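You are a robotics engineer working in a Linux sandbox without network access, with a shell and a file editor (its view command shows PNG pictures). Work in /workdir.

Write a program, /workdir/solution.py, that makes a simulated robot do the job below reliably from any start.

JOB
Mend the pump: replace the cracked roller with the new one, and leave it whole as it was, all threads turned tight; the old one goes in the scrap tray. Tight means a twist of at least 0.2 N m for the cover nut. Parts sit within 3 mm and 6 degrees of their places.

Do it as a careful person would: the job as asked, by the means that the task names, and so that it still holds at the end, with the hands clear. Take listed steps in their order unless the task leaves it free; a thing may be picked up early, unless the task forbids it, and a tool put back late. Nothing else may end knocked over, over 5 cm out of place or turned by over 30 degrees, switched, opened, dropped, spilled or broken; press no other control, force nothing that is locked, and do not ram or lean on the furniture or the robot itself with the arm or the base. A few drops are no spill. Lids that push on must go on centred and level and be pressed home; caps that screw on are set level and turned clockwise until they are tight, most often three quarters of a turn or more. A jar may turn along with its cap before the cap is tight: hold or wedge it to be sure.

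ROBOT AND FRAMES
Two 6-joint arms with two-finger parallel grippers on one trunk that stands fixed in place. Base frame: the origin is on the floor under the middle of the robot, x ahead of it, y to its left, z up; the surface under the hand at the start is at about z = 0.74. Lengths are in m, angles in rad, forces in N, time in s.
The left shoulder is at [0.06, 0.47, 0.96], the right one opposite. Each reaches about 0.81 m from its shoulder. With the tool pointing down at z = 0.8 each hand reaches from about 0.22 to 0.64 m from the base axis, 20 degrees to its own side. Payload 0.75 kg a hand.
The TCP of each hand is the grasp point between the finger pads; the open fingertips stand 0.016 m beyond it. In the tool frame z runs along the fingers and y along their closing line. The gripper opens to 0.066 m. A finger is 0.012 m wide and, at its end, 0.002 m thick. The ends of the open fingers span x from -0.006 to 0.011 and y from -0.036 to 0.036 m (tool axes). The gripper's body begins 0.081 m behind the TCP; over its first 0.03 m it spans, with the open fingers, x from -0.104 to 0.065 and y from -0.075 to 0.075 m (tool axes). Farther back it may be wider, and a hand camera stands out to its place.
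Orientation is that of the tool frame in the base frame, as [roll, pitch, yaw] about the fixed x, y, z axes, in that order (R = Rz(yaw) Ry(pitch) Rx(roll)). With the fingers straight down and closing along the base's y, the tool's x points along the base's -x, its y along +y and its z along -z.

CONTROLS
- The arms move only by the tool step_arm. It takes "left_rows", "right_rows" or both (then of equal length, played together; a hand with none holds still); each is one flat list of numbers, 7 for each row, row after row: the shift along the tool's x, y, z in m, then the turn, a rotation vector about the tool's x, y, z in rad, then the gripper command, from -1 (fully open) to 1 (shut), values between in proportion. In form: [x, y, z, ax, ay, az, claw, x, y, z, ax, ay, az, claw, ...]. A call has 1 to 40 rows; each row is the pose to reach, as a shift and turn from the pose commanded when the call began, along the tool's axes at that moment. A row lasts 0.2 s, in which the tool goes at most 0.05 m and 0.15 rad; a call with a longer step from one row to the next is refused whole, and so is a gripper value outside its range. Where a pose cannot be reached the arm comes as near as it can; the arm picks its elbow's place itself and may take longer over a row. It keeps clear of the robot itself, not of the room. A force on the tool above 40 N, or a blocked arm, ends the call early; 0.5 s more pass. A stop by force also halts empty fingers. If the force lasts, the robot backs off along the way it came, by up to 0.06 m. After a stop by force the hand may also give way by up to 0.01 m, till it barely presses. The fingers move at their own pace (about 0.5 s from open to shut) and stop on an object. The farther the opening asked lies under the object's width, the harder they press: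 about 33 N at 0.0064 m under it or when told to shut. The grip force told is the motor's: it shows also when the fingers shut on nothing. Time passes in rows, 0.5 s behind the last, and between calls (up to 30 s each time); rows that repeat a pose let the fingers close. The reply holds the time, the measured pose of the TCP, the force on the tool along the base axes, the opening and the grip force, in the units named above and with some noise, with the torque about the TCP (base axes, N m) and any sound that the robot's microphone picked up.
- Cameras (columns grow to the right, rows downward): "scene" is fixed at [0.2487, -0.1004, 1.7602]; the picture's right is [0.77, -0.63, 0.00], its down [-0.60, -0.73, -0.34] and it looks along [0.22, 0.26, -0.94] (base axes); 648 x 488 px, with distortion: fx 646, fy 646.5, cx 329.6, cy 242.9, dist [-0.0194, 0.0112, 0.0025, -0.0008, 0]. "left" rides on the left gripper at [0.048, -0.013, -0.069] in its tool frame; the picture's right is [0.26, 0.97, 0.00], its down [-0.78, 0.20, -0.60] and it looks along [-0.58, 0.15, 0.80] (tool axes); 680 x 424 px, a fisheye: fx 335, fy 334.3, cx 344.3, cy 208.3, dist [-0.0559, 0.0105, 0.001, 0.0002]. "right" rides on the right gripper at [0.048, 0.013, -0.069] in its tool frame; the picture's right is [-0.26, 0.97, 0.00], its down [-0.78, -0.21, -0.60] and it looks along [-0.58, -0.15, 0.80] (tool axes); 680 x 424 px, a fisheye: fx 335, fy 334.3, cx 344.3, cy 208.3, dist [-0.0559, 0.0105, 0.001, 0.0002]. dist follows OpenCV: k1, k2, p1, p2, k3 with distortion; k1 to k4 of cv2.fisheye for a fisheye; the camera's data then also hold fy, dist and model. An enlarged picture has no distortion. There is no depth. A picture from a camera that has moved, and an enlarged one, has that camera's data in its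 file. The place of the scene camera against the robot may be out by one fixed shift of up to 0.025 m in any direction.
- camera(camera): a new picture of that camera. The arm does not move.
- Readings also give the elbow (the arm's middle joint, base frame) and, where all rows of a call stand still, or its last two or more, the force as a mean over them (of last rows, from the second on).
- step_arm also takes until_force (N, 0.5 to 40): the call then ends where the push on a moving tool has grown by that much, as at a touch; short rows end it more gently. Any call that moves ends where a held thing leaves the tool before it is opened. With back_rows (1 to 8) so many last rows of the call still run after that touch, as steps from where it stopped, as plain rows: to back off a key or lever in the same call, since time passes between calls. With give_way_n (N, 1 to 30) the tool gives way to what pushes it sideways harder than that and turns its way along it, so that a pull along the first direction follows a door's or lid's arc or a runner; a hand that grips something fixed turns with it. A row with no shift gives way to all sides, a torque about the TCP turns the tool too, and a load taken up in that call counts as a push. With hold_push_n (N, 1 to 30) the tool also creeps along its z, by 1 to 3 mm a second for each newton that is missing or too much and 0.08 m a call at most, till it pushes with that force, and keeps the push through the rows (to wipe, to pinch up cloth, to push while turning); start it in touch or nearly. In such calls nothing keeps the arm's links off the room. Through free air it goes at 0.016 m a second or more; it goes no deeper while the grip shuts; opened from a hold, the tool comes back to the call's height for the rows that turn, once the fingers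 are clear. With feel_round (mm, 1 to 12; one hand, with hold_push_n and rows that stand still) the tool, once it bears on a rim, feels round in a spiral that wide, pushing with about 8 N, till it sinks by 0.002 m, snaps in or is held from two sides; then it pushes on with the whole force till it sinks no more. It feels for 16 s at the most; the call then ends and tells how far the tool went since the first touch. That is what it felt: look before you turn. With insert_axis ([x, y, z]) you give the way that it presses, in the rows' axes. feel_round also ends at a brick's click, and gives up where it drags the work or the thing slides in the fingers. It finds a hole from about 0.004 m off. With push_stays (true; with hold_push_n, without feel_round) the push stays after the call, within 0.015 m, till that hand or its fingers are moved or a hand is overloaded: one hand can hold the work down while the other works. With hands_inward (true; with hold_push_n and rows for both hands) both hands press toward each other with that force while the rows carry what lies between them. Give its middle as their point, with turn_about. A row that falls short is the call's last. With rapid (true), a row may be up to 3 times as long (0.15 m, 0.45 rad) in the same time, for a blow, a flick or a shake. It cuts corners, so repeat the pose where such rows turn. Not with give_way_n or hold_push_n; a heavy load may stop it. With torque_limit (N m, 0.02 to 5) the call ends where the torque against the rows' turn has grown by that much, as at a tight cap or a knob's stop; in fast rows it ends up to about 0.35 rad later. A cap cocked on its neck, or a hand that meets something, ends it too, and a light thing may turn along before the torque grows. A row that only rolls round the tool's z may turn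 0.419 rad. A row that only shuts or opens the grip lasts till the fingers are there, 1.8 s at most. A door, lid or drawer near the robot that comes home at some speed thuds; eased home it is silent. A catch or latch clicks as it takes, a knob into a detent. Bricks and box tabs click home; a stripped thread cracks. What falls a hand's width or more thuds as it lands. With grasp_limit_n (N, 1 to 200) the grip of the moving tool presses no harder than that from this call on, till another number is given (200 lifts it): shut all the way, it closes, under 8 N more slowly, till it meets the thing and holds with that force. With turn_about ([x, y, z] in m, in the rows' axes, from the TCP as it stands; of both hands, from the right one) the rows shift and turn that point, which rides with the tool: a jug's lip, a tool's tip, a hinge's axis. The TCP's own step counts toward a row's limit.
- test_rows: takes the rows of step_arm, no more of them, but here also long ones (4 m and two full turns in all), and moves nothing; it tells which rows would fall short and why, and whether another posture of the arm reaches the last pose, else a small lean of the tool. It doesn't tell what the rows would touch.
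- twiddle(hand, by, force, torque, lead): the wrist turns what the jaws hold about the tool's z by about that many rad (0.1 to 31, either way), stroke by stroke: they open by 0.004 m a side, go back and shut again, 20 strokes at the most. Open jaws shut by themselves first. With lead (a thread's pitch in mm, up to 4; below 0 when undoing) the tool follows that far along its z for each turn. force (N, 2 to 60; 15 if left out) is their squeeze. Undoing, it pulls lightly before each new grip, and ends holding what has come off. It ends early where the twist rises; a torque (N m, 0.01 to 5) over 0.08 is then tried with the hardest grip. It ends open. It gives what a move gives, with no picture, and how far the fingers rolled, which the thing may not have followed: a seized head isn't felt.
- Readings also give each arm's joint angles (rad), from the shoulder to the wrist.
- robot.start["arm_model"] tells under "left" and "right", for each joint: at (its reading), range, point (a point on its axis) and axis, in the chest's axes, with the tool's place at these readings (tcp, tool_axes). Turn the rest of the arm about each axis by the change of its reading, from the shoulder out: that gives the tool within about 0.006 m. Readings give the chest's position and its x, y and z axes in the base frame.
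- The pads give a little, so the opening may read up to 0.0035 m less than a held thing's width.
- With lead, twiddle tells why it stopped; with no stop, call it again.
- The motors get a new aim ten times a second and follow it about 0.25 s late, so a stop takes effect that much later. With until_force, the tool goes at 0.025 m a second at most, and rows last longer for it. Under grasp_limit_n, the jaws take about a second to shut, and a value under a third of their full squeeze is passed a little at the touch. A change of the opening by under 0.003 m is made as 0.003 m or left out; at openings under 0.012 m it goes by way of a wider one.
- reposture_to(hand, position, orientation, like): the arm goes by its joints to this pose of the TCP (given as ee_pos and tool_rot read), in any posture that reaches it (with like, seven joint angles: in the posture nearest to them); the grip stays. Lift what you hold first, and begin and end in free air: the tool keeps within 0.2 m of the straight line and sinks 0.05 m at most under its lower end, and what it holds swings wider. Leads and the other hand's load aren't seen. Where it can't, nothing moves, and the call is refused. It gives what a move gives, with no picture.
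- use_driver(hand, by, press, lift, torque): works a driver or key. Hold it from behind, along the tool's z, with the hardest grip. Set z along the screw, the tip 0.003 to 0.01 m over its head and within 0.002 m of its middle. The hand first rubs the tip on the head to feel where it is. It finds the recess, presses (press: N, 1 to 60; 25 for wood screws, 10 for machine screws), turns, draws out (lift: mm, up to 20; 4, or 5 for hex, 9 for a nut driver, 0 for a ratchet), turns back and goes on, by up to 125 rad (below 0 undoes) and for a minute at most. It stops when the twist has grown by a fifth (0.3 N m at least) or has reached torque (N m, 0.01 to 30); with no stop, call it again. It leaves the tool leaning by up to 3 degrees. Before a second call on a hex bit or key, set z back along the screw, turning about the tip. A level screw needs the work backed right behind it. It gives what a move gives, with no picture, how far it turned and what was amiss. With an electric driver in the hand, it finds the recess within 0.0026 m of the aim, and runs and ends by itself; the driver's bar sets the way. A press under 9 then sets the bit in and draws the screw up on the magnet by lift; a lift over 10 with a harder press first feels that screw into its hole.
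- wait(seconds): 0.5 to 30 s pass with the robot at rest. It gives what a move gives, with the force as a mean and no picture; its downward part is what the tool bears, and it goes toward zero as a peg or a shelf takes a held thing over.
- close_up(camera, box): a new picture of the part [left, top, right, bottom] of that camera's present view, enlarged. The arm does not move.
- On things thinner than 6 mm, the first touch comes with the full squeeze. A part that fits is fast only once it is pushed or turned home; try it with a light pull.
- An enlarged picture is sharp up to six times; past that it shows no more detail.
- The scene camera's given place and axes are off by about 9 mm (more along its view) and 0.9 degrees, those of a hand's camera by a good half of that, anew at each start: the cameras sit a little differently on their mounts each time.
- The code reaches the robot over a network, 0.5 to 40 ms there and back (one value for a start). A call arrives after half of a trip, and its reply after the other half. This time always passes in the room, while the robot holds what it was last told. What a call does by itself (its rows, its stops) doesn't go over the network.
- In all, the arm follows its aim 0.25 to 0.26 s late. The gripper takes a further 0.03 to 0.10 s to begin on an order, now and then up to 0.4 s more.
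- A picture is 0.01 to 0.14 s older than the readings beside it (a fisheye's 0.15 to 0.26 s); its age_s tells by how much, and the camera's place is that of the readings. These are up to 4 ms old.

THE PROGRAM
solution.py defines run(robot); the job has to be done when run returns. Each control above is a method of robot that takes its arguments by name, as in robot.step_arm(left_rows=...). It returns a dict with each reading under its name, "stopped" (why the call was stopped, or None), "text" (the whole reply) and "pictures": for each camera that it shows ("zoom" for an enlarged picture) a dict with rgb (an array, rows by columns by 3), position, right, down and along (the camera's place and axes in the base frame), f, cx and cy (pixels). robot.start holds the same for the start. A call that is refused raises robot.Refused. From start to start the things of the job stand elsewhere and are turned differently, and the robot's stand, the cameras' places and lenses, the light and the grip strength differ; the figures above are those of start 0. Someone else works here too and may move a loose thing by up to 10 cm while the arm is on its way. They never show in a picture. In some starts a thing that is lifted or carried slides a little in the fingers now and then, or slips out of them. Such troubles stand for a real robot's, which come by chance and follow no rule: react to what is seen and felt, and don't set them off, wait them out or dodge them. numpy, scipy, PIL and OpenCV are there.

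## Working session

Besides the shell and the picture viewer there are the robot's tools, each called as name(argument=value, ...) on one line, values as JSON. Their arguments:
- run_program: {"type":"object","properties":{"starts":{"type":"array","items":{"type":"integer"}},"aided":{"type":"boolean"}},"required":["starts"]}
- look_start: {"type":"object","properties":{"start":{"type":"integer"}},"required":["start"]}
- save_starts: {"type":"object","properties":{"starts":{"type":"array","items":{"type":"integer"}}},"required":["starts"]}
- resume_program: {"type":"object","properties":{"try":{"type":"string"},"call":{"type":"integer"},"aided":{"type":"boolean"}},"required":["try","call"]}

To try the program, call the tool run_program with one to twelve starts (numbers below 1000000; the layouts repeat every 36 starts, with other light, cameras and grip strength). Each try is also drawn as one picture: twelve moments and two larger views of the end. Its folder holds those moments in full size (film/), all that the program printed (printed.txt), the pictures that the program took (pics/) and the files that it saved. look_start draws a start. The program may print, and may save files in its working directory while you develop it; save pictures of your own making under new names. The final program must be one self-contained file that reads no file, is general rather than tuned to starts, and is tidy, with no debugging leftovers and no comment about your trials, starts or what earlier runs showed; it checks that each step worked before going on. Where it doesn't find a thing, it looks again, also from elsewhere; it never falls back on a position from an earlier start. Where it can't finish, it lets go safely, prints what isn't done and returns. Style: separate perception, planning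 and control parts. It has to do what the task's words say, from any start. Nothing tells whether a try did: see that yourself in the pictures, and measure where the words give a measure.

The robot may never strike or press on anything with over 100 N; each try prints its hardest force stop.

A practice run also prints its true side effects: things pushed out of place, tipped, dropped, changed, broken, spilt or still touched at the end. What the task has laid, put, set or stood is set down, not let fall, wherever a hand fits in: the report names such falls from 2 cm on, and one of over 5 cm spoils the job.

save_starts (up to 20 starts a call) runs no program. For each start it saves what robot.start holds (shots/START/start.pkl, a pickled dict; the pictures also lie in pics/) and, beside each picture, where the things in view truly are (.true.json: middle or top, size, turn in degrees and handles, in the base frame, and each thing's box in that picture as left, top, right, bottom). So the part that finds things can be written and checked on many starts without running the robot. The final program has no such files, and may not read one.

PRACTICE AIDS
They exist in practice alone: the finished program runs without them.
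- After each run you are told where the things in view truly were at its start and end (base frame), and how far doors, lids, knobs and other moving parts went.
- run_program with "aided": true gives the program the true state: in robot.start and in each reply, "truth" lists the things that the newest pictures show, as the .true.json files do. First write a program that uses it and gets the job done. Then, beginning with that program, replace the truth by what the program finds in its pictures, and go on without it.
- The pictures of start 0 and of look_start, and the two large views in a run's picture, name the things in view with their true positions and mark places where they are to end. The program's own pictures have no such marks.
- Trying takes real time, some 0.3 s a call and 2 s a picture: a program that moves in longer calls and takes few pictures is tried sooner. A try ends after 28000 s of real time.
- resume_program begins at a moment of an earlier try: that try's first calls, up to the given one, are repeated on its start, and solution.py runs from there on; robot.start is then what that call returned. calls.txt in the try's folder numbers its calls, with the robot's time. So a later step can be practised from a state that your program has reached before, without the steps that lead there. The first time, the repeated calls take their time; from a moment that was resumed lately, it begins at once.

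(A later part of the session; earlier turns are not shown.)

run_program(starts=[300,301,302,303,304,305,306,307,308,309,310,311])

```text
start 300: the program ran to its end; ended at 1350 s after 740 calls; force stops 0; side effects: none; picture: runs/053_start300/film.png
truly, at the start (base frame, m): pump drive middle [0.384, 0.051, 0.821], turned -74.0 degrees; roller middle [0.527, 0.144, 0.765], turned -78.0 degrees; roller middle [0.402, 0.033, 0.847], turned -74.0 degrees; roller middle [0.39, 0.075, 0.847], turned -74.0 degrees; roller plate middle [0.384, 0.051, 0.872], turned -74.0 degrees; pump cover middle [0.384, 0.051, 0.884], turned -74.0 degrees; shaft cap middle [0.384, 0.051, 0.891], turned -74.0 degrees; cover nut middle [0.362, 0.13, 0.858], turned -74.0 degrees; cover nut middle [0.407, -0.028, 0.858], turned -74.0 degrees; cracked roller middle [0.36, 0.044, 0.847], turned -74.0 degrees; scrap top [0.548, -0.09, 0.754], turned -87.0 degrees; blue kit board middle [0.437, 0.135, 0.745], turned -87.0 degrees; sample label middle [0.486, -0.285, 0.815], turned -90.0 degrees; label feeder middle [0.521, -0.285, 0.777], turned -90.0 degrees; scrap tray middle [0.548, -0.09, 0.763], turned -87.0 degrees; brown mailer left inner wall middle [0.365, -0.381, 0.741], turned to 0.0 degrees (shut 90.0, open 0.0)
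truly, at the end (base frame, m): pump drive middle [0.378, 0.072, 0.821], turned -66.0 degrees; roller middle [0.355, 0.061, 0.847], turned -18.0 degrees; roller middle [0.398, 0.057, 0.847], turned -66.0 degrees; roller middle [0.38, 0.096, 0.847], turned -66.0 degrees; roller plate middle [0.378, 0.072, 0.872], turned -66.0 degrees; pump cover middle [0.377, 0.072, 0.884], turned -66.0 degrees; shaft cap middle [0.378, 0.072, 0.891], turned -78.0 degrees; cover nut middle [0.344, 0.147, 0.858], turned 170.0 degrees; cover nut middle [0.411, -0.003, 0.858], turned 125.0 degrees; cracked roller middle [0.542, -0.104, 0.769], turned -171.0 degrees; scrap top [0.548, -0.09, 0.754], turned -87.0 degrees; sample label middle [0.486, -0.285, 0.815], turned -90.0 degrees; brown mailer left inner wall middle [0.365, -0.381, 0.741], turned to 0.0 degrees (shut 90.0, open 0.0); brown mailer left wall top middle [0.365, -0.415, 0.741], turned to 0.0 degrees (shut 90.0, open 0.0); brown mailer left front ear middle [0.268, -0.455, 0.741], turned to -0.0 degrees (shut 90.0, open 0.0); brown mailer left outer wall middle [0.365, -0.45, 0.741], turned to 0.0 degrees (shut 90.0, open 0.0)
truly, parts that move: brown mailer left inner wall turns from 90 (shut) to 0 (open) degrees: 0 at the start, 0 to 0 on the way, 0 at the end; brown mailer left wall top turns from 90 (shut) to 0 (open) degrees: 0 at the start, 0 to 0 on the way, 0 at the end; brown mailer left front ear turns from 90 (shut) to 0 (open) degrees: -0 at the start, -0 to -0 on the way, -0 at the end; brown mailer left outer wall turns from 90 (shut) to 0 (open) degrees: 0 at the start, 0 to 0 on the way, 0 at the end
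The pump is mended and closed, and the cracked roller is in the scrap tray.

start 301: the program ran to its end; ended at 1095 s after 591 calls; force stops 0; side effects: none; picture: runs/053_start301/film.png
truly, at the start (base frame, m): pump drive middle [0.421, 0.344, 0.821], turned -102.0 degrees; roller middle [0.286, 0.413, 0.765], turned 140.0 degrees; roller middle [0.428, 0.321, 0.847], turned -102.0 degrees; roller plate middle [0.421, 0.344, 0.872], turned -102.0 degrees; pump cover middle [0.421, 0.344, 0.884], turned -102.0 degrees; shaft cap middle [0.421, 0.344, 0.891], turned -102.0 degrees; cover nut middle [0.438, 0.424, 0.858], turned -102.0 degrees; cover nut middle [0.403, 0.264, 0.858], turned -102.0 degrees; cracked roller middle [0.396, 0.35, 0.847], turned -102.0 degrees; scrap top [0.338, 0.085, 0.754], turned 36.0 degrees; brown mailer left back ear middle [0.412, -0.405, 0.741], turned to 0.0 degrees (shut 90.0, open 0.0); brown mailer back wall middle [0.413, -0.54, 0.741], turned to -0.0 degrees (shut 90.0, open 0.0); brown mailer left outer wall middle [0.315, -0.4, 0.741], turned to 0.0 degrees (shut 90.0, open 0.0); brown mailer middle [0.315, -0.54, 0.741], turned -90.0 degrees; brown mailer left lid wing middle [0.511, -0.419, 0.741], turned to 0.0 degrees (shut 90.0, open 0.0); brown mailer left wall top middle [0.315, -0.365, 0.741], turned to 0.0 degrees (shut 90.0, open 0.0)
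truly, at the end (base frame, m): pump drive middle [0.416, 0.346, 0.821], turned -102.0 degrees; roller middle [0.392, 0.351, 0.847], turned 148.0 degrees; roller middle [0.424, 0.322, 0.847], turned -101.0 degrees; roller middle [0.433, 0.364, 0.847], turned -103.0 degrees; roller plate middle [0.416, 0.346, 0.872], turned -103.0 degrees; pump cover middle [0.416, 0.346, 0.884], turned -103.0 degrees; shaft cap middle [0.416, 0.346, 0.891], turned 83.0 degrees; cover nut middle [0.434, 0.426, 0.858], turned -70.0 degrees; cover nut middle [0.398, 0.265, 0.858], turned 51.0 degrees; cracked roller middle [0.34, 0.082, 0.769], turned -144.0 degrees; scrap top [0.339, 0.085, 0.754], turned 36.0 degrees; sample label middle [0.436, -0.235, 0.815], turned -90.0 degrees; brown mailer left wall top middle [0.315, -0.365, 0.741], turned to 0.0 degrees (shut 90.0, open 0.0); brown mailer left inner wall middle [0.315, -0.331, 0.741], turned to 0.0 degrees (shut 90.0, open 0.0); brown mailer left outer wall middle [0.315, -0.4, 0.741], turned to 0.0 degrees (shut 90.0, open 0.0); brown mailer left front ear middle [0.218, -0.405, 0.741], turned to -0.0 degrees (shut 90.0, open 0.0)
truly, parts that move: brown mailer left back ear turns from 90 (shut) to 0 (open) degrees: 0 at the start, 0 to 0 on the way, 0 at the end; brown mailer back wall turns from 90 (shut) to 0 (open) degrees: -0 at the start, -0 to -0 on the way, -0 at the end; brown mailer left outer wall turns from 90 (shut) to 0 (open) degrees: 0 at the start, 0 to 0 on the way, 0 at the end; brown mailer left lid wing turns from 90 (shut) to 0 (open) degrees: 0 at the start, 0 to 0 on the way, 0 at the end; brown mailer left wall top turns from 90 (shut) to 0 (open) degrees: 0 at the start, 0 to 0 on the way, 0 at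 the end; brown mailer left inner wall turns from 90 (shut) to 0 (open) degrees: 0 at the start, 0 to 0 on the way, 0 at the end; brown mailer left front ear turns from 90 (shut) to 0 (open) degrees: -0 at the start, -0 to -0 on the way, -0 at the end
The pump is mended and closed, and the cracked roller is in the scrap tray.

start 302: the program ran to its end; ended at 1267 s after 689 calls; force stops 0; side effects: none; picture: runs/053_start302/film.png
truly, at the start (base frame, m): pump drive middle [0.394, 0.111, 0.821], turned -56.0 degrees; roller middle [0.442, 0.295, 0.765], turned 160.0 degrees; roller middle [0.417, 0.1, 0.847], turned -56.0 degrees; roller middle [0.393, 0.136, 0.847], turned -56.0 degrees; roller plate middle [0.394, 0.111, 0.872], turned -56.0 degrees; pump cover middle [0.394, 0.111, 0.884], turned -56.0 degrees; shaft cap middle [0.394, 0.111, 0.891], turned -56.0 degrees; cover nut middle [0.349, 0.179, 0.858], turned -56.0 degrees; cover nut middle [0.44, 0.043, 0.858], turned -56.0 degrees; cracked roller middle [0.374, 0.097, 0.847], turned -56.0 degrees; scrap top [0.506, -0.104, 0.754], turned -87.0 degrees; blue kit board middle [0.396, 0.121, 0.745], turned -87.0 degrees; sample label middle [0.486, -0.285, 0.815], turned -90.0 degrees; scrap tray middle [0.506, -0.104, 0.763], turned -87.0 degrees; label feeder middle [0.521, -0.285, 0.777], turned -90.0 degrees
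truly, at the end (base frame, m): pump drive middle [0.394, 0.111, 0.821], turned -56.0 degrees; roller middle [0.374, 0.097, 0.847], turned -143.0 degrees; roller middle [0.416, 0.099, 0.847], turned -56.0 degrees; roller middle [0.392, 0.135, 0.847], turned -57.0 degrees; roller plate middle [0.394, 0.111, 0.872], turned -56.0 degrees; pump cover middle [0.395, 0.11, 0.884], turned -56.0 degrees; shaft cap middle [0.394, 0.111, 0.891], turned -133.0 degrees; cover nut middle [0.349, 0.179, 0.858], turned 111.0 degrees; cover nut middle [0.44, 0.042, 0.858], turned 105.0 degrees; cracked roller middle [0.509, -0.102, 0.769], turned -63.0 degrees; scrap top [0.506, -0.104, 0.754], turned -87.0 degrees; sample label middle [0.486, -0.285, 0.815], turned -90.0 degrees; brown mailer left inner wall middle [0.365, -0.381, 0.741], turned to 0.0 degrees (shut 90.0, open 0.0); brown mailer left wall top middle [0.365, -0.415, 0.741], turned to 0.0 degrees (shut 90.0, open 0.0); brown mailer left front ear middle [0.268, -0.455, 0.741], turned to -0.0 degrees (shut 90.0, open 0.0); brown mailer left outer wall middle [0.365, -0.45, 0.741], turned to 0.0 degrees (shut 90.0, open 0.0)
truly, parts that move: brown mailer left inner wall turns from 90 (shut) to 0 (open) degrees: 0 at the start, 0 to 0 on the way, 0 at the end; brown mailer left wall top turns from 90 (shut) to 0 (open) degrees: 0 at the start, 0 to 0 on the way, 0 at the end; brown mailer left front ear turns from 90 (shut) to 0 (open) degrees: -0 at the start, -0 to -0 on the way, -0 at the end; brown mailer left outer wall turns from 90 (shut) to 0 (open) degrees: 0 at the start, 0 to 0 on the way, 0 at the end
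The pump is mended and closed, and the cracked roller is in the scrap tray.

start 303: the program ran to its end; ended at 1288 s after 697 calls; force stops 0; side effects: none; picture: runs/053_start303/film.png
truly, at the start (base frame, m): pump drive middle [0.401, 0.078, 0.821], turned -95.0 degrees; roller middle [0.281, 0.22, 0.765], turned -61.0 degrees; roller middle [0.412, 0.056, 0.847], turned -95.0 degrees; roller plate middle [0.401, 0.078, 0.872], turned -95.0 degrees; pump cover middle [0.401, 0.078, 0.884], turned -95.0 degrees; shaft cap middle [0.401, 0.078, 0.891], turned -95.0 degrees; cover nut middle [0.408, 0.16, 0.858], turned -95.0 degrees; cover nut middle [0.394, -0.004, 0.858], turned -95.0 degrees; cracked roller middle [0.377, 0.08, 0.847], turned -95.0 degrees; scrap top [0.471, -0.126, 0.754], turned 24.0 degrees; blue kit board middle [0.359, 0.001, 0.745], turned -89.0 degrees; scrap tray middle [0.471, -0.126, 0.763], turned 24.0 degrees; green lead middle [0.489, 0.345, 0.743]; sample label middle [0.436, -0.435, 0.815], turned -90.0 degrees
truly, at the end (base frame, m): pump drive middle [0.399, 0.077, 0.821], turned -96.0 degrees; roller middle [0.374, 0.08, 0.847], turned -20.0 degrees; roller middle [0.409, 0.054, 0.847], turned -97.0 degrees; roller middle [0.414, 0.097, 0.847], turned -97.0 degrees; roller plate middle [0.399, 0.077, 0.872], turned -97.0 degrees; pump cover middle [0.399, 0.077, 0.884], turned -96.0 degrees; shaft cap middle [0.399, 0.077, 0.891], turned -62.0 degrees; cover nut middle [0.408, 0.158, 0.858], turned 68.0 degrees; cover nut middle [0.39, -0.005, 0.858], turned -114.0 degrees; cracked roller middle [0.471, -0.125, 0.769], turned -44.0 degrees; scrap top [0.471, -0.126, 0.754], turned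 24.0 degrees; sample label middle [0.436, -0.435, 0.815], turned -90.0 degrees; label feeder middle [0.471, -0.435, 0.777], turned -90.0 degrees; brown mailer left inner wall middle [0.315, -0.531, 0.741], turned to 0.0 degrees (shut 90.0, open 0.0); purple lead middle [0.489, 0.45, 0.743]; green lead middle [0.489, 0.345, 0.743]
truly, parts that move: brown mailer left inner wall turns from 90 (shut) to 0 (open) degrees: 0 at the start, 0 to 0 on the way, 0 at the end; brown mailer left wall top turns from 90 (shut) to 0 (open) degrees: 0 at the start, 0 to 0 on the way, 0 at the end; brown mailer left outer wall turns from 90 (shut) to 0 (open) degrees: 0 at the start, 0 to 0 on the way, 0 at the end; brown mailer left back ear turns from 90 (shut) to 0 (open) degrees: 0 at the start, 0 to 0 on the way, 0 at the end
The pump is mended and closed, and the cracked roller is in the scrap tray.

start 304: the program ran to its end; ended at 1178 s after 649 calls; force stops 0; side effects: none; picture: runs/053_start304/film.png
truly, at the start (base frame, m): pump drive middle [0.433, 0.152, 0.821], turned -86.0 degrees; roller middle [0.297, 0.183, 0.765], turned -30.0 degrees; roller middle [0.444, 0.175, 0.847], turned -86.0 degrees; roller plate middle [0.433, 0.152, 0.872], turned -86.0 degrees; pump cover middle [0.433, 0.152, 0.884], turned -86.0 degrees; shaft cap middle [0.433, 0.152, 0.891], turned -86.0 degrees; cover nut middle [0.427, 0.234, 0.858], turned -86.0 degrees; cover nut middle [0.438, 0.071, 0.858], turned -86.0 degrees; cracked roller middle [0.408, 0.151, 0.847], turned -86.0 degrees; scrap top [0.49, -0.05, 0.754], turned -85.0 degrees; blue kit board middle [0.37, 0.171, 0.745], turned -85.0 degrees; sample label middle [0.436, -0.235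, 0.815], turned -90.0 degrees; scrap tray middle [0.49, -0.05, 0.763], turned -85.0 degrees; label feeder middle [0.471, -0.235, 0.777], turned -90.0 degrees
truly, at the end (base frame, m): pump drive middle [0.429, 0.151, 0.821], turned -87.0 degrees; roller middle [0.404, 0.15, 0.847], turned 24.0 degrees; roller middle [0.443, 0.13, 0.847], turned -92.0 degrees; roller middle [0.441, 0.174, 0.847], turned -88.0 degrees; roller plate middle [0.429, 0.151, 0.872], turned -88.0 degrees; pump cover middle [0.429, 0.15, 0.884], turned -87.0 degrees; shaft cap middle [0.429, 0.151, 0.891], turned -95.0 degrees; cover nut middle [0.425, 0.233, 0.858], turned 58.0 degrees; cover nut middle [0.432, 0.069, 0.858], turned -76.0 degrees; cracked roller middle [0.489, -0.047, 0.769], turned -114.0 degrees; scrap top [0.491, -0.05, 0.754], turned -85.0 degrees; sample label middle [0.436, -0.235, 0.815], turned -90.0 degrees; brown mailer left wall top middle [0.315, -0.365, 0.741], turned to 0.0 degrees (shut 90.0, open 0.0); brown mailer left inner wall middle [0.315, -0.331, 0.741], turned to 0.0 degrees (shut 90.0, open 0.0); brown mailer left outer wall middle [0.315, -0.4, 0.741], turned to 0.0 degrees (shut 90.0, open 0.0); brown mailer left front ear middle [0.218, -0.405, 0.741], turned to -0.0 degrees (shut 90.0, open 0.0)
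truly, parts that move: brown mailer left inner wall turns from 90 (shut) to 0 (open) degrees: 0 at the start, 0 to 0 on the way, 0 at the end; brown mailer left wall top turns from 90 (shut) to 0 (open) degrees: 0 at the start, 0 to 0 on the way, 0 at the end; brown mailer left outer wall turns from 90 (shut) to 0 (open) degrees: 0 at the start, 0 to 0 on the way, 0 at the end; brown mailer left front ear turns from 90 (shut) to 0 (open) degrees: -0 at the start, -0 to -0 on the way, -0 at the end; brown mailer left back ear turns from 90 (shut) to 0 (open) degrees: 0 at the start, 0 to 0 on the way, 0 at the end
The pump is mended and closed, and the cracked roller is in the scrap tray.

start 305: the program ran to its end; ended at 1109 s after 605 calls; force stops 0; side effects: none; picture: runs/053_start305/film.png
truly, at the start (base frame, m): pump drive middle [0.433, 0.292, 0.821], turned -89.0 degrees; roller middle [0.414, 0.109, 0.765], turned 171.0 degrees; roller middle [0.446, 0.27, 0.847], turned -89.0 degrees; roller middle [0.445, 0.314, 0.847], turned -89.0 degrees; roller plate middle [0.433, 0.292, 0.872], turned -89.0 degrees; pump cover middle [0.433, 0.292, 0.884], turned -89.0 degrees; shaft cap middle [0.433, 0.292, 0.891], turned -89.0 degrees; cover nut middle [0.431, 0.374, 0.858], turned -89.0 degrees; cover nut middle [0.435, 0.21, 0.858], turned -89.0 degrees; cracked roller middle [0.408, 0.291, 0.847], turned -89.0 degrees; scrap top [0.48, -0.011, 0.754], turned -91.0 degrees; brown mailer middle [0.365, -0.49, 0.741], turned -90.0 degrees; brown mailer back wall middle [0.463, -0.49, 0.741], turned to -0.0 degrees (shut 90.0, open 0.0); brown mailer left outer wall middle [0.365, -0.35, 0.741], turned to 0.0 degrees (shut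 90.0, open 0.0); brown mailer front wall middle [0.267, -0.49, 0.741], turned to 0.0 degrees (shut 90.0, open 0.0); brown mailer left back ear middle [0.462, -0.355, 0.741], turned to 0.0 degrees (shut 90.0, open 0.0)
truly, at the end (base frame, m): pump drive middle [0.429, 0.292, 0.821], turned -88.0 degrees; roller middle [0.405, 0.291, 0.847], turned -142.0 degrees; roller middle [0.442, 0.271, 0.847], turned -88.0 degrees; roller middle [0.441, 0.314, 0.847], turned -88.0 degrees; roller plate middle [0.43, 0.292, 0.872], turned -88.0 degrees; pump cover middle [0.43, 0.291, 0.884], turned -88.0 degrees; shaft cap middle [0.429, 0.292, 0.891], turned -117.0 degrees; cover nut middle [0.427, 0.374, 0.858], turned -105.0 degrees; cover nut middle [0.432, 0.21, 0.858], turned -35.0 degrees; cracked roller middle [0.471, 0.002, 0.769], turned -141.0 degrees; scrap top [0.48, -0.011, 0.754], turned -91.0 degrees; brown mailer left front ear middle [0.268, -0.355, 0.741], turned to -0.0 degrees (shut 90.0, open 0.0); brown mailer left outer wall middle [0.365, -0.35, 0.741], turned to 0.0 degrees (shut 90.0, open 0.0); brown mailer left wall top middle [0.365, -0.315, 0.741], turned to 0.0 degrees (shut 90.0, open 0.0); brown mailer left inner wall middle [0.365, -0.281, 0.741], turned to 0.0 degrees (shut 90.0, open 0.0); sample label middle [0.486, -0.185, 0.815], turned -90.0 degrees
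truly, parts that move: brown mailer back wall turns from 90 (shut) to 0 (open) degrees: -0 at the start, -0 to -0 on the way, -0 at the end; brown mailer left outer wall turns from 90 (shut) to 0 (open) degrees: 0 at the start, 0 to 0 on the way, 0 at the end; brown mailer front wall turns from 90 (shut) to 0 (open) degrees: 0 at the start, 0 to 0 on the way, 0 at the end; brown mailer left back ear turns from 90 (shut) to 0 (open) degrees: 0 at the start, 0 to 0 on the way, 0 at the end; brown mailer left front ear turns from 90 (shut) to 0 (open) degrees: -0 at the start, -0 to -0 on the way, -0 at the end; brown mailer left wall top turns from 90 (shut) to 0 (open) degrees: 0 at the start, 0 to 0 on the way, 0 at the end; brown mailer left inner wall turns from 90 (shut) to 0 (open) degrees: 0 at the start, 0 to 0 on the way, 0 at the end
The pump is mended and closed, and the cracked roller is in the scrap tray.

start 306: the program ran to its end; ended at 1221 s after 694 calls; force stops 0; side effects: none; picture: runs/053_start306/film.png
truly, at the start (base frame, m): pump drive middle [0.432, 0.118, 0.821], turned -87.0 degrees; roller middle [0.558, 0.145, 0.765], turned 55.0 degrees; roller middle [0.445, 0.097, 0.847], turned -87.0 degrees; roller plate middle [0.432, 0.118, 0.872], turned -87.0 degrees; pump cover middle [0.432, 0.118, 0.884], turned -87.0 degrees; shaft cap middle [0.432, 0.118, 0.891], turned -87.0 degrees; cover nut middle [0.428, 0.2, 0.858], turned -87.0 degrees; cover nut middle [0.436, 0.037, 0.858], turned -87.0 degrees; cracked roller middle [0.407, 0.117, 0.847], turned -87.0 degrees; scrap top [0.554, -0.117, 0.754], turned -95.0 degrees; blue kit board middle [0.474, 0.121, 0.745], turned -95.0 degrees; sample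 label middle [0.486, -0.285, 0.815], turned -90.0 degrees; scrap tray middle [0.554, -0.117, 0.763], turned -95.0 degrees
truly, at the end (base frame, m): pump drive middle [0.429, 0.118, 0.821], turned -87.0 degrees; roller middle [0.404, 0.116, 0.847], turned 150.0 degrees; roller middle [0.442, 0.097, 0.847], turned -87.0 degrees; roller middle [0.44, 0.14, 0.847], turned -87.0 degrees; roller plate middle [0.429, 0.118, 0.872], turned 153.0 degrees; pump cover middle [0.429, 0.117, 0.884], turned -87.0 degrees; shaft cap middle [0.429, 0.118, 0.891], turned -82.0 degrees; cover nut middle [0.425, 0.2, 0.858], turned 84.0 degrees; cover nut middle [0.433, 0.036, 0.858], turned 86.0 degrees; cracked roller middle [0.546, -0.128, 0.769], turned -63.0 degrees; scrap top [0.554, -0.117, 0.754], turned -95.0 degrees; sample label middle [0.486, -0.285, 0.815], turned -90.0 degrees; brown mailer left inner wall middle [0.365, -0.381, 0.741], turned to 0.0 degrees (shut 90.0, open 0.0); brown mailer left wall top middle [0.365, -0.415, 0.741], turned to 0.0 degrees (shut 90.0, open 0.0); brown mailer left front ear middle [0.268, -0.455, 0.741], turned to -0.0 degrees (shut 90.0, open 0.0); brown mailer left outer wall middle [0.365, -0.45, 0.741], turned to 0.0 degrees (shut 90.0, open 0.0)
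truly, parts that move: brown mailer left inner wall turns from 90 (shut) to 0 (open) degrees: 0 at the start, 0 to 0 on the way, 0 at the end; brown mailer left wall top turns from 90 (shut) to 0 (open) degrees: 0 at the start, 0 to 0 on the way, 0 at the end; brown mailer left front ear turns from 90 (shut) to 0 (open) degrees: -0 at the start, -0 to -0 on the way, -0 at the end; brown mailer left outer wall turns from 90 (shut) to 0 (open) degrees: 0 at the start, 0 to 0 on the way, 0 at the end
The pump is mended and closed, and the cracked roller is in the scrap tray.

start 307: the program ran to its end; ended at 1197 s after 645 calls; force stops 0; side effects: none; picture: runs/053_start307/film.png
truly, at the start (base frame, m): pump drive middle [0.364, 0.185, 0.821], turned -85.0 degrees; roller middle [0.566, 0.093, 0.765], turned 53.0 degrees; roller middle [0.378, 0.165, 0.847], turned -85.0 degrees; roller middle [0.374, 0.208, 0.847], turned -85.0 degrees; roller plate middle [0.364, 0.185, 0.872], turned -85.0 degrees; pump cover middle [0.364, 0.185, 0.884], turned -85.0 degrees; shaft cap middle [0.364, 0.185, 0.891], turned -85.0 degrees; cover nut middle [0.357, 0.267, 0.858], turned -85.0 degrees; cover nut middle [0.37, 0.104, 0.858], turned -85.0 degrees; cracked roller middle [0.339, 0.183, 0.847], turned -85.0 degrees; scrap top [0.519, 0.023, 0.754], turned -180.0 degrees; blue kit board middle [0.436, 0.175, 0.745], turned -91.0 degrees; scrap tray middle [0.519, 0.023, 0.763], turned -180.0 degrees; sample label middle [0.536, -0.235, 0.815], turned -90.0 degrees; green lead middle [0.589, 0.545, 0.743]
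truly, at the end (base frame, m): pump drive middle [0.362, 0.185, 0.821], turned -85.0 degrees; roller middle [0.338, 0.183, 0.847], turned 69.0 degrees; roller middle [0.373, 0.208, 0.847], turned -85.0 degrees; roller plate middle [0.363, 0.185, 0.872], turned -85.0 degrees; pump cover middle [0.363, 0.185, 0.884], turned -85.0 degrees; shaft cap middle [0.362, 0.185, 0.891], turned -87.0 degrees; cover nut middle [0.356, 0.267, 0.858], turned 37.0 degrees; cover nut middle [0.369, 0.103, 0.858], turned -107.0 degrees; cracked roller middle [0.513, 0.027, 0.769], turned -134.0 degrees; scrap top [0.519, 0.023, 0.754], turned -180.0 degrees; brown mailer left front ear middle [0.318, -0.405, 0.741], turned to -0.0 degrees (shut 90.0, open 0.0); brown mailer left wall top middle [0.415, -0.365, 0.741], turned to 0.0 degrees (shut 90.0, open 0.0); brown mailer left inner wall middle [0.415, -0.331, 0.741], turned to 0.0 degrees (shut 90.0, open 0.0); brown mailer left outer wall middle [0.415, -0.4, 0.741], turned to 0.0 degrees (shut 90.0, open 0.0); sample label middle [0.536, -0.235, 0.815], turned -90.0 degrees; brown mailer front wall middle [0.317, -0.54, 0.741], turned to 0.0 degrees (shut 90.0, open 0.0)
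truly, parts that move: brown mailer left front ear turns from 90 (shut) to 0 (open) degrees: -0 at the start, -0 to -0 on the way, -0 at the end; brown mailer left wall top turns from 90 (shut) to 0 (open) degrees: 0 at the start, 0 to 0 on the way, 0 at the end; brown mailer left inner wall turns from 90 (shut) to 0 (open) degrees: 0 at the start, 0 to 0 on the way, 0 at the end; brown mailer left outer wall turns from 90 (shut) to 0 (open) degrees: 0 at the start, 0 to 0 on the way, 0 at the end; brown mailer front wall turns from 90 (shut) to 0 (open) degrees: 0 at the start, 0 to 0 on the way, 0 at the end
The pump is mended and closed, and the cracked roller is in the scrap tray.

start 308: the program ran to its end; ended at 1216 s after 708 calls; force stops 0; side effects: none; picture: runs/053_start308/film.png
truly, at the start (base frame, m): pump drive middle [0.398, 0.103, 0.821], turned -99.0 degrees; roller middle [0.299, 0.26, 0.765], turned -19.0 degrees; roller middle [0.407, 0.079, 0.847], turned -99.0 degrees; roller plate middle [0.398, 0.103, 0.872], turned -99.0 degrees; pump cover middle [0.398, 0.103, 0.884], turned -99.0 degrees; shaft cap middle [0.398, 0.103, 0.891], turned -99.0 degrees; cover nut middle [0.411, 0.184, 0.858], turned -99.0 degrees; cover nut middle [0.385, 0.022, 0.858], turned -99.0 degrees; cracked roller middle [0.373, 0.107, 0.847], turned -99.0 degrees; scrap top [0.433, -0.083, 0.754], turned -94.0 degrees; sample label middle [0.436, -0.235, 0.815], turned -90.0 degrees; scrap tray middle [0.433, -0.083, 0.763], turned -94.0 degrees; blue kit board middle [0.35, 0.154, 0.745], turned -94.0 degrees; label feeder middle [0.471, -0.235, 0.777], turned -90.0 degrees; brown mailer left inner wall middle [0.315, -0.331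, 0.741], turned to 0.0 degrees (shut 90.0, open 0.0); brown mailer left wall top middle [0.315, -0.365, 0.741], turned to 0.0 degrees (shut 90.0, open 0.0)
truly, at the end (base frame, m): pump drive middle [0.396, 0.103, 0.821], turned -100.0 degrees; roller middle [0.372, 0.107, 0.847], turned 13.0 degrees; roller middle [0.405, 0.079, 0.847], turned -100.0 degrees; roller middle [0.412, 0.122, 0.847], turned -100.0 degrees; roller plate middle [0.396, 0.103, 0.872], turned -100.0 degrees; pump cover middle [0.397, 0.103, 0.884], turned -100.0 degrees; shaft cap middle [0.396, 0.103, 0.891], turned -66.0 degrees; cover nut middle [0.41, 0.183, 0.858], turned -27.0 degrees; cover nut middle [0.382, 0.022, 0.858], turned -54.0 degrees; cracked roller middle [0.43, -0.111, 0.769], turned -26.0 degrees; scrap top [0.433, -0.083, 0.754], turned -94.0 degrees; sample label middle [0.436, -0.235, 0.815], turned -90.0 degrees; brown mailer left wall top middle [0.315, -0.365, 0.741], turned to 0.0 degrees (shut 90.0, open 0.0); brown mailer left inner wall middle [0.315, -0.331, 0.741], turned to 0.0 degrees (shut 90.0, open 0.0); brown mailer left outer wall middle [0.315, -0.4, 0.741], turned to 0.0 degrees (shut 90.0, open 0.0); brown mailer left front ear middle [0.218, -0.405, 0.741], turned to -0.0 degrees (shut 90.0, open 0.0)
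truly, parts that move: brown mailer left inner wall turns from 90 (shut) to 0 (open) degrees: 0 at the start, 0 to 0 on the way, 0 at the end; brown mailer left wall top turns from 90 (shut) to 0 (open) degrees: 0 at the start, 0 to 0 on the way, 0 at the end; brown mailer left outer wall turns from 90 (shut) to 0 (open) degrees: 0 at the start, 0 to 0 on the way, 0 at the end; brown mailer left front ear turns from 90 (shut) to 0 (open) degrees: -0 at the start, -0 to -0 on the way, -0 at the end; brown mailer left back ear turns from 90 (shut) to 0 (open) degrees: 0 at the start, 0 to 0 on the way, 0 at the end
The pump is mended and closed, and the cracked roller is in the scrap tray.

start 309: the program ran to its end; ended at 1129 s after 615 calls; force stops 0; side effects: none; picture: runs/053_start309/film.png
truly, at the start (base frame, m): pump drive middle [0.467, 0.194, 0.821], turned -103.0 degrees; roller middle [0.334, 0.228, 0.765], turned -76.0 degrees; roller middle [0.475, 0.171, 0.847], turned -103.0 degrees; roller middle [0.484, 0.213, 0.847], turned -103.0 degrees; roller plate middle [0.467, 0.194, 0.872], turned -103.0 degrees; pump cover middle [0.467, 0.194, 0.884], turned -103.0 degrees; shaft cap middle [0.467, 0.194, 0.891], turned -103.0 degrees; cover nut middle [0.486, 0.274, 0.858], turned -103.0 degrees; cover nut middle [0.449, 0.115, 0.858], turned -103.0 degrees; cracked roller middle [0.443, 0.2, 0.847], turned -103.0 degrees; scrap top [0.522, -0.017, 0.754], turned -89.0 degrees; sample label middle [0.486, -0.185, 0.815], turned -90.0 degrees; blue kit board middle [0.416, 0.21, 0.745], turned -89.0 degrees; scrap tray middle [0.522, -0.017, 0.763], turned -89.0 degrees; green lead middle [0.539, 0.595, 0.743]; label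 feeder middle [0.521, -0.185, 0.777], turned -90.0 degrees
truly, at the end (base frame, m): pump drive middle [0.464, 0.194, 0.821], turned -104.0 degrees; roller middle [0.44, 0.2, 0.847], turned -42.0 degrees; roller middle [0.471, 0.17, 0.847], turned -104.0 degrees; roller middle [0.481, 0.212, 0.847], turned -104.0 degrees; roller plate middle [0.464, 0.194, 0.872], turned -104.0 degrees; pump cover middle [0.464, 0.195, 0.884], turned -104.0 degrees; shaft cap middle [0.464, 0.194, 0.891], turned -102.0 degrees; cover nut middle [0.484, 0.274, 0.858], turned 37.0 degrees; cover nut middle [0.444, 0.115, 0.858], turned 55.0 degrees; cracked roller middle [0.518, -0.01, 0.769], turned -104.0 degrees; scrap top [0.522, -0.018, 0.754], turned -89.0 degrees; brown mailer left front ear middle [0.268, -0.355, 0.741], turned to -0.0 degrees (shut 90.0, open 0.0); brown mailer left outer wall middle [0.365, -0.35, 0.741], turned to 0.0 degrees (shut 90.0, open 0.0); brown mailer left wall top middle [0.365, -0.315, 0.741], turned to 0.0 degrees (shut 90.0, open 0.0); brown mailer left inner wall middle [0.365, -0.281, 0.741], turned to 0.0 degrees (shut 90.0, open 0.0); sample label middle [0.486, -0.185, 0.815], turned -90.0 degrees
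truly, parts that move: brown mailer left front ear turns from 90 (shut) to 0 (open) degrees: -0 at the start, -0 to -0 on the way, -0 at the end; brown mailer left outer wall turns from 90 (shut) to 0 (open) degrees: 0 at the start, 0 to 0 on the way, 0 at the end; brown mailer left wall top turns from 90 (shut) to 0 (open) degrees: 0 at the start, 0 to 0 on the way, 0 at the end; brown mailer left inner wall turns from 90 (shut) to 0 (open) degrees: 0 at the start, 0 to 0 on the way, 0 at the end
The pump is mended and closed, and the cracked roller is in the scrap tray.

start 310: the program ran to its end; ended at 1134 s after 605 calls; force stops 0; side effects: none; picture: runs/053_start310/film.png
truly, at the start (base frame, m): pump drive middle [0.327, 0.134, 0.821], turned -91.0 degrees; roller middle [0.363, 0.324, 0.765], turned 21.0 degrees; roller middle [0.339, 0.112, 0.847], turned -91.0 degrees; roller middle [0.34, 0.156, 0.847], turned -91.0 degrees; roller plate middle [0.327, 0.134, 0.872], turned -91.0 degrees; pump cover middle [0.327, 0.134, 0.884], turned -91.0 degrees; shaft cap middle [0.327, 0.134, 0.891], turned -91.0 degrees; cover nut middle [0.329, 0.216, 0.858], turned -91.0 degrees; cover nut middle [0.325, 0.052, 0.858], turned -91.0 degrees; cracked roller middle [0.302, 0.135, 0.847], turned -91.0 degrees; scrap top [0.504, 0.099, 0.754], turned 22.0 degrees; blue kit board middle [0.385, 0.119, 0.745], turned -93.0 degrees; scrap tray middle [0.504, 0.099, 0.763], turned 22.0 degrees; sample label middle [0.436, -0.285, 0.815], turned -90.0 degrees; label feeder middle [0.471, -0.285, 0.777], turned -90.0 degrees
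truly, at the end (base frame, m): pump drive middle [0.325, 0.134, 0.821], turned -92.0 degrees; roller middle [0.3, 0.134, 0.847], turned 44.0 degrees; roller middle [0.337, 0.111, 0.847], turned -91.0 degrees; roller middle [0.338, 0.155, 0.847], turned -91.0 degrees; roller plate middle [0.325, 0.134, 0.872], turned -92.0 degrees; pump cover middle [0.325, 0.133, 0.884], turned -92.0 degrees; shaft cap middle [0.325, 0.134, 0.891], turned -103.0 degrees; cover nut middle [0.327, 0.216, 0.858], turned 74.0 degrees; cover nut middle [0.322, 0.052, 0.858], turned -87.0 degrees; cracked roller middle [0.507, 0.096, 0.769], turned -130.0 degrees; scrap top [0.504, 0.098, 0.754], turned 22.0 degrees; sample label middle [0.436, -0.285, 0.815], turned -90.0 degrees; brown mailer left inner wall middle [0.315, -0.381, 0.741], turned to 0.0 degrees (shut 90.0, open 0.0); brown mailer left wall top middle [0.315, -0.415, 0.741], turned to 0.0 degrees (shut 90.0, open 0.0); brown mailer left outer wall middle [0.315, -0.45, 0.741], turned to 0.0 degrees (shut 90.0, open 0.0); label feeder middle [0.471, -0.285, 0.777], turned -90.0 degrees
truly, parts that move: brown mailer left inner wall turns from 90 (shut) to 0 (open) degrees: 0 at the start, 0 to 0 on the way, 0 at the end; brown mailer left wall top turns from 90 (shut) to 0 (open) degrees: 0 at the start, 0 to 0 on the way, 0 at the end; brown mailer left outer wall turns from 90 (shut) to 0 (open) degrees: 0 at the start, 0 to 0 on the way, 0 at the end
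The pump is mended and closed, and the cracked roller is in the scrap tray.

start 311: the program ran to its end; ended at 1110 s after 607 calls; force stops 0; side effects: none; picture: runs/053_start311/film.png
truly, at the start (base frame, m): pump drive middle [0.426, 0.2, 0.821], turned -101.0 degrees; roller middle [0.273, 0.165, 0.765], turned -106.0 degrees; roller middle [0.434, 0.176, 0.847], turned -101.0 degrees; roller middle [0.442, 0.218, 0.847], turned -101.0 degrees; roller plate middle [0.426, 0.2, 0.872], turned -101.0 degrees; pump cover middle [0.426, 0.2, 0.884], turned -101.0 degrees; shaft cap middle [0.426, 0.2, 0.891], turned -101.0 degrees; cover nut middle [0.442, 0.28, 0.858], turned -101.0 degrees; cover nut middle [0.41, 0.119, 0.858], turned -101.0 degrees; cracked roller middle [0.401, 0.204, 0.847], turned -101.0 degrees; scrap top [0.406, -0.02, 0.754], turned 125.0 degrees; sample label middle [0.436, -0.285, 0.815], turned -90.0 degrees; brown mailer left back ear middle [0.412, -0.455, 0.741], turned to 0.0 degrees (shut 90.0, open 0.0); brown mailer left outer wall middle [0.315, -0.45, 0.741], turned to 0.0 degrees (shut 90.0, open 0.0); brown mailer left wall top middle [0.315, -0.415, 0.741], turned to 0.0 degrees (shut 90.0, open 0.0); brown mailer left lid wing middle [0.511, -0.469, 0.741], turned to 0.0 degrees (shut 90.0, open 0.0)
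truly, at the end (base frame, m): pump drive middle [0.423, 0.2, 0.821], turned -101.0 degrees; roller middle [0.398, 0.205, 0.847], turned -62.0 degrees; roller middle [0.431, 0.177, 0.847], turned -100.0 degrees; roller middle [0.439, 0.219, 0.847], turned -100.0 degrees; roller plate middle [0.423, 0.2, 0.872], turned -100.0 degrees; pump cover middle [0.423, 0.2, 0.884], turned -101.0 degrees; shaft cap middle [0.423, 0.2, 0.891], turned -119.0 degrees; cover nut middle [0.438, 0.281, 0.858], turned -158.0 degrees; cover nut middle [0.408, 0.12, 0.858], turned 32.0 degrees; cracked roller middle [0.41, -0.025, 0.769], turned -147.0 degrees; scrap top [0.406, -0.02, 0.754], turned 125.0 degrees; sample label middle [0.436, -0.285, 0.815], turned -90.0 degrees; brown mailer left inner wall middle [0.315, -0.381, 0.741], turned to 0.0 degrees (shut 90.0, open 0.0); brown mailer left wall top middle [0.315, -0.415, 0.741], turned to 0.0 degrees (shut 90.0, open 0.0); brown mailer left outer wall middle [0.315, -0.45, 0.741], turned to 0.0 degrees (shut 90.0, open 0.0); label feeder middle [0.471, -0.285, 0.777], turned -90.0 degrees
truly, parts that move: brown mailer left back ear turns from 90 (shut) to 0 (open) degrees: 0 at the start, 0 to 0 on the way, 0 at the end; brown mailer left outer wall turns from 90 (shut) to 0 (open) degrees: 0 at the start, 0 to 0 on the way, 0 at the end; brown mailer left wall top turns from 90 (shut) to 0 (open) degrees: 0 at the start, 0 to 0 on the way, 0 at the end; brown mailer left lid wing turns from 90 (shut) to 0 (open) degrees: 0 at the start, 0 to 0 on the way, 0 at the end; brown mailer left inner wall turns from 90 (shut) to 0 (open) degrees: 0 at the start, 0 to 0 on the way, 0 at the end
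The pump is mended and closed, and the cracked roller is in the scrap tray.
```

```bash
cd /workdir; for f in runs/0{37,41}_start*/log.txt; do echo -n "$(basename $(dirname $f)): "; grep -h "offset_from_seat \(roller plate\|cover\)" $f | grep -o "TRUE.*t[0-9]* |" | awk '{printf "%s ", $(NF-2)}'; echo; done | paste - - - ; ls runs/053_start306/pics | wc -l; ls runs/053_start306/pics | sed -n '60,130p' | grep png | tr '\n' ' '
```

```text
037_start114: y0 y0 	037_start116: y0 y0 	037_start119: y0 y0 
037_start120: y0 	037_start126: y0 y0 	037_start132: y0 y0 
037_start134: y0 y0 	037_start136: y0 y0 	037_start137: y0 y0 
037_start143: y0 y0 	037_start50: y0 y0 	037_start51: 
041_start147: y0 y0 	041_start148: y0 y0 	041_start151: y0 y0 
041_start153: y0 y0 	041_start154: y119 y0 	041_start156: y0 y0 
041_start157: y0 y0 	041_start159: y0 y0 	041_start160: y0 y0 
041_start161: 	041_start164: y0 y0 	041_start165: y0 y0 
202
185_left.png 202_left.png 206_left.png 211_left.png 226_left.png 231_left.png 236_left.png 253_left.png 257_left.png 261_left.png 264_left.png 282_left.png 287_zoom.png 289_zoom.png 291_right.png 294_right.png 298_right.png 301_right.png 313_right.png 322_right.png 328_left.png 332_left.png 341_left.png 353_left.png 356_left.png 362_left.png 368_left.png 372_left.png 374_left.png 388_left.png 394_left.png 403_left.png 407_left.png 411_left.png 413_left.png 424_left.png 
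```

View /workdir/runs/053_start306/film.png

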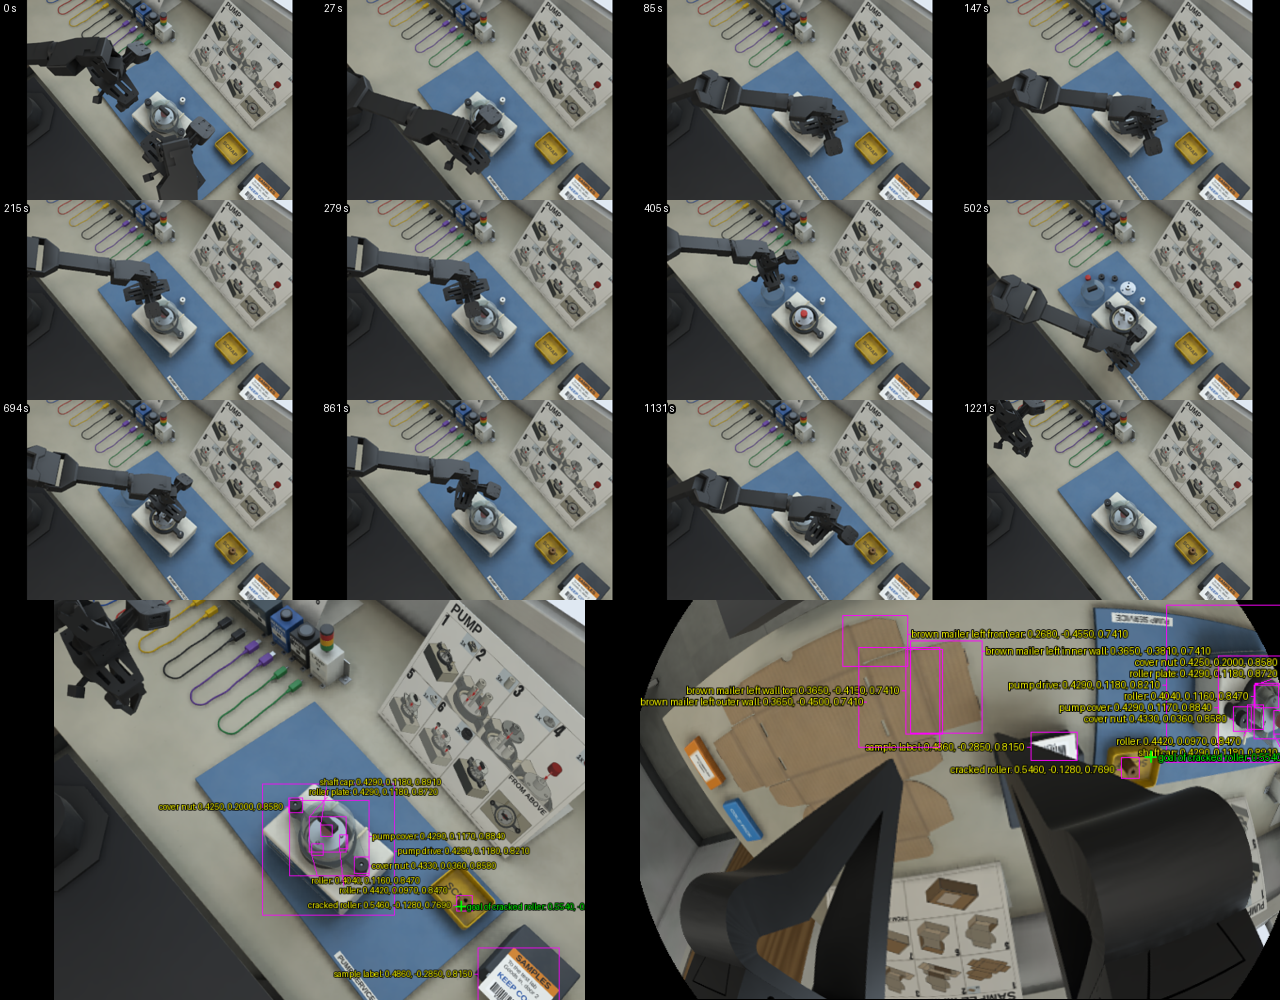

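```bash
cd /workdir; grep -n "plate" runs/041_start154/log.txt | grep -v "\. fit" | cut -c1-170 | head -24; awk '/^STEP 9/{f=1} f&&/# look/{print $3; n++} n>2{exit}' runs/041_start154/log.txt
```

```text
154:STEP 6 take off the roller plate t=437.9
155:> take_from_pump roller plate t=438
158: = hold roller plate -> None TRUE [ -1.   1. 112.] y0 t0 | est [  0.   0. 112.] y0 t0.0
159: > draw_off roller plate t=451
165:> park roller plate t=459
166: = parking roller plate None -> [318.    9.  749.5] TRUE [ -1.   1. 150.] y0 t0 | est [ -0.6   0.2 150. ] y0 t0.2
167: > set_down roller plate [318.3   8.5 772.8] t=459
173: = see_on_bench roller plate -> True TRUE [ 151. -121.   -0.] y-67 t0 | est [ 151.2 -121.8    0.9] y-67 t0.0
229:STEP 9 fit the roller plate t=564.2
230:> take_from_bench roller plate t=564
234: = see_on_bench roller plate -> True cpu 2.1 TRUE [ 190. -156.   -0.] y-72 t0 | est [ 192.5 -158.3   -1.2] y-72 t0.1
237: = see_on_bench roller plate -> True TRUE [ 190. -156.   -0.] y-72 t0 | est [ 190.8 -158.4    0.2] y-71 t0.1
240: = see_on_bench roller plate -> True TRUE [ 190. -156.   -0.] y-72 t0 | est [ 191.  -158.6    0.3] y-71 t0.1
241: = hold roller plate -> None TRUE [ 190. -157.    1.] y-72 t0 | est [ 190.4 -158.5    0.3] y-71 t0.1
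242:> put_in_pump roller plate t=592
245: = see_in_hand roller plate -> True TRUE [ -0.  -1. 168.] y119 t0 | est [  0.4  -1.3 168.1] y119 t0.2
248: = see_in_hand roller plate -> True TRUE [ -0.  -1. 154.] y119 t0 | est [  0.6  -0.7 153.8] y119 t0.7
255: = lower roller plate . 0.1120 0.0060 -> True TRUE [  0.   0. 112.] y119 t1 | est [  0.5  -0.5 112.6] y119 t0.1
258:= offset_from_seat roller plate -> [0.3 0.2 0.2] TRUE [  0.   0. 112.] y119 t0 | est [  0.  -0. 112.] y0 t0.0
44
45
46
```

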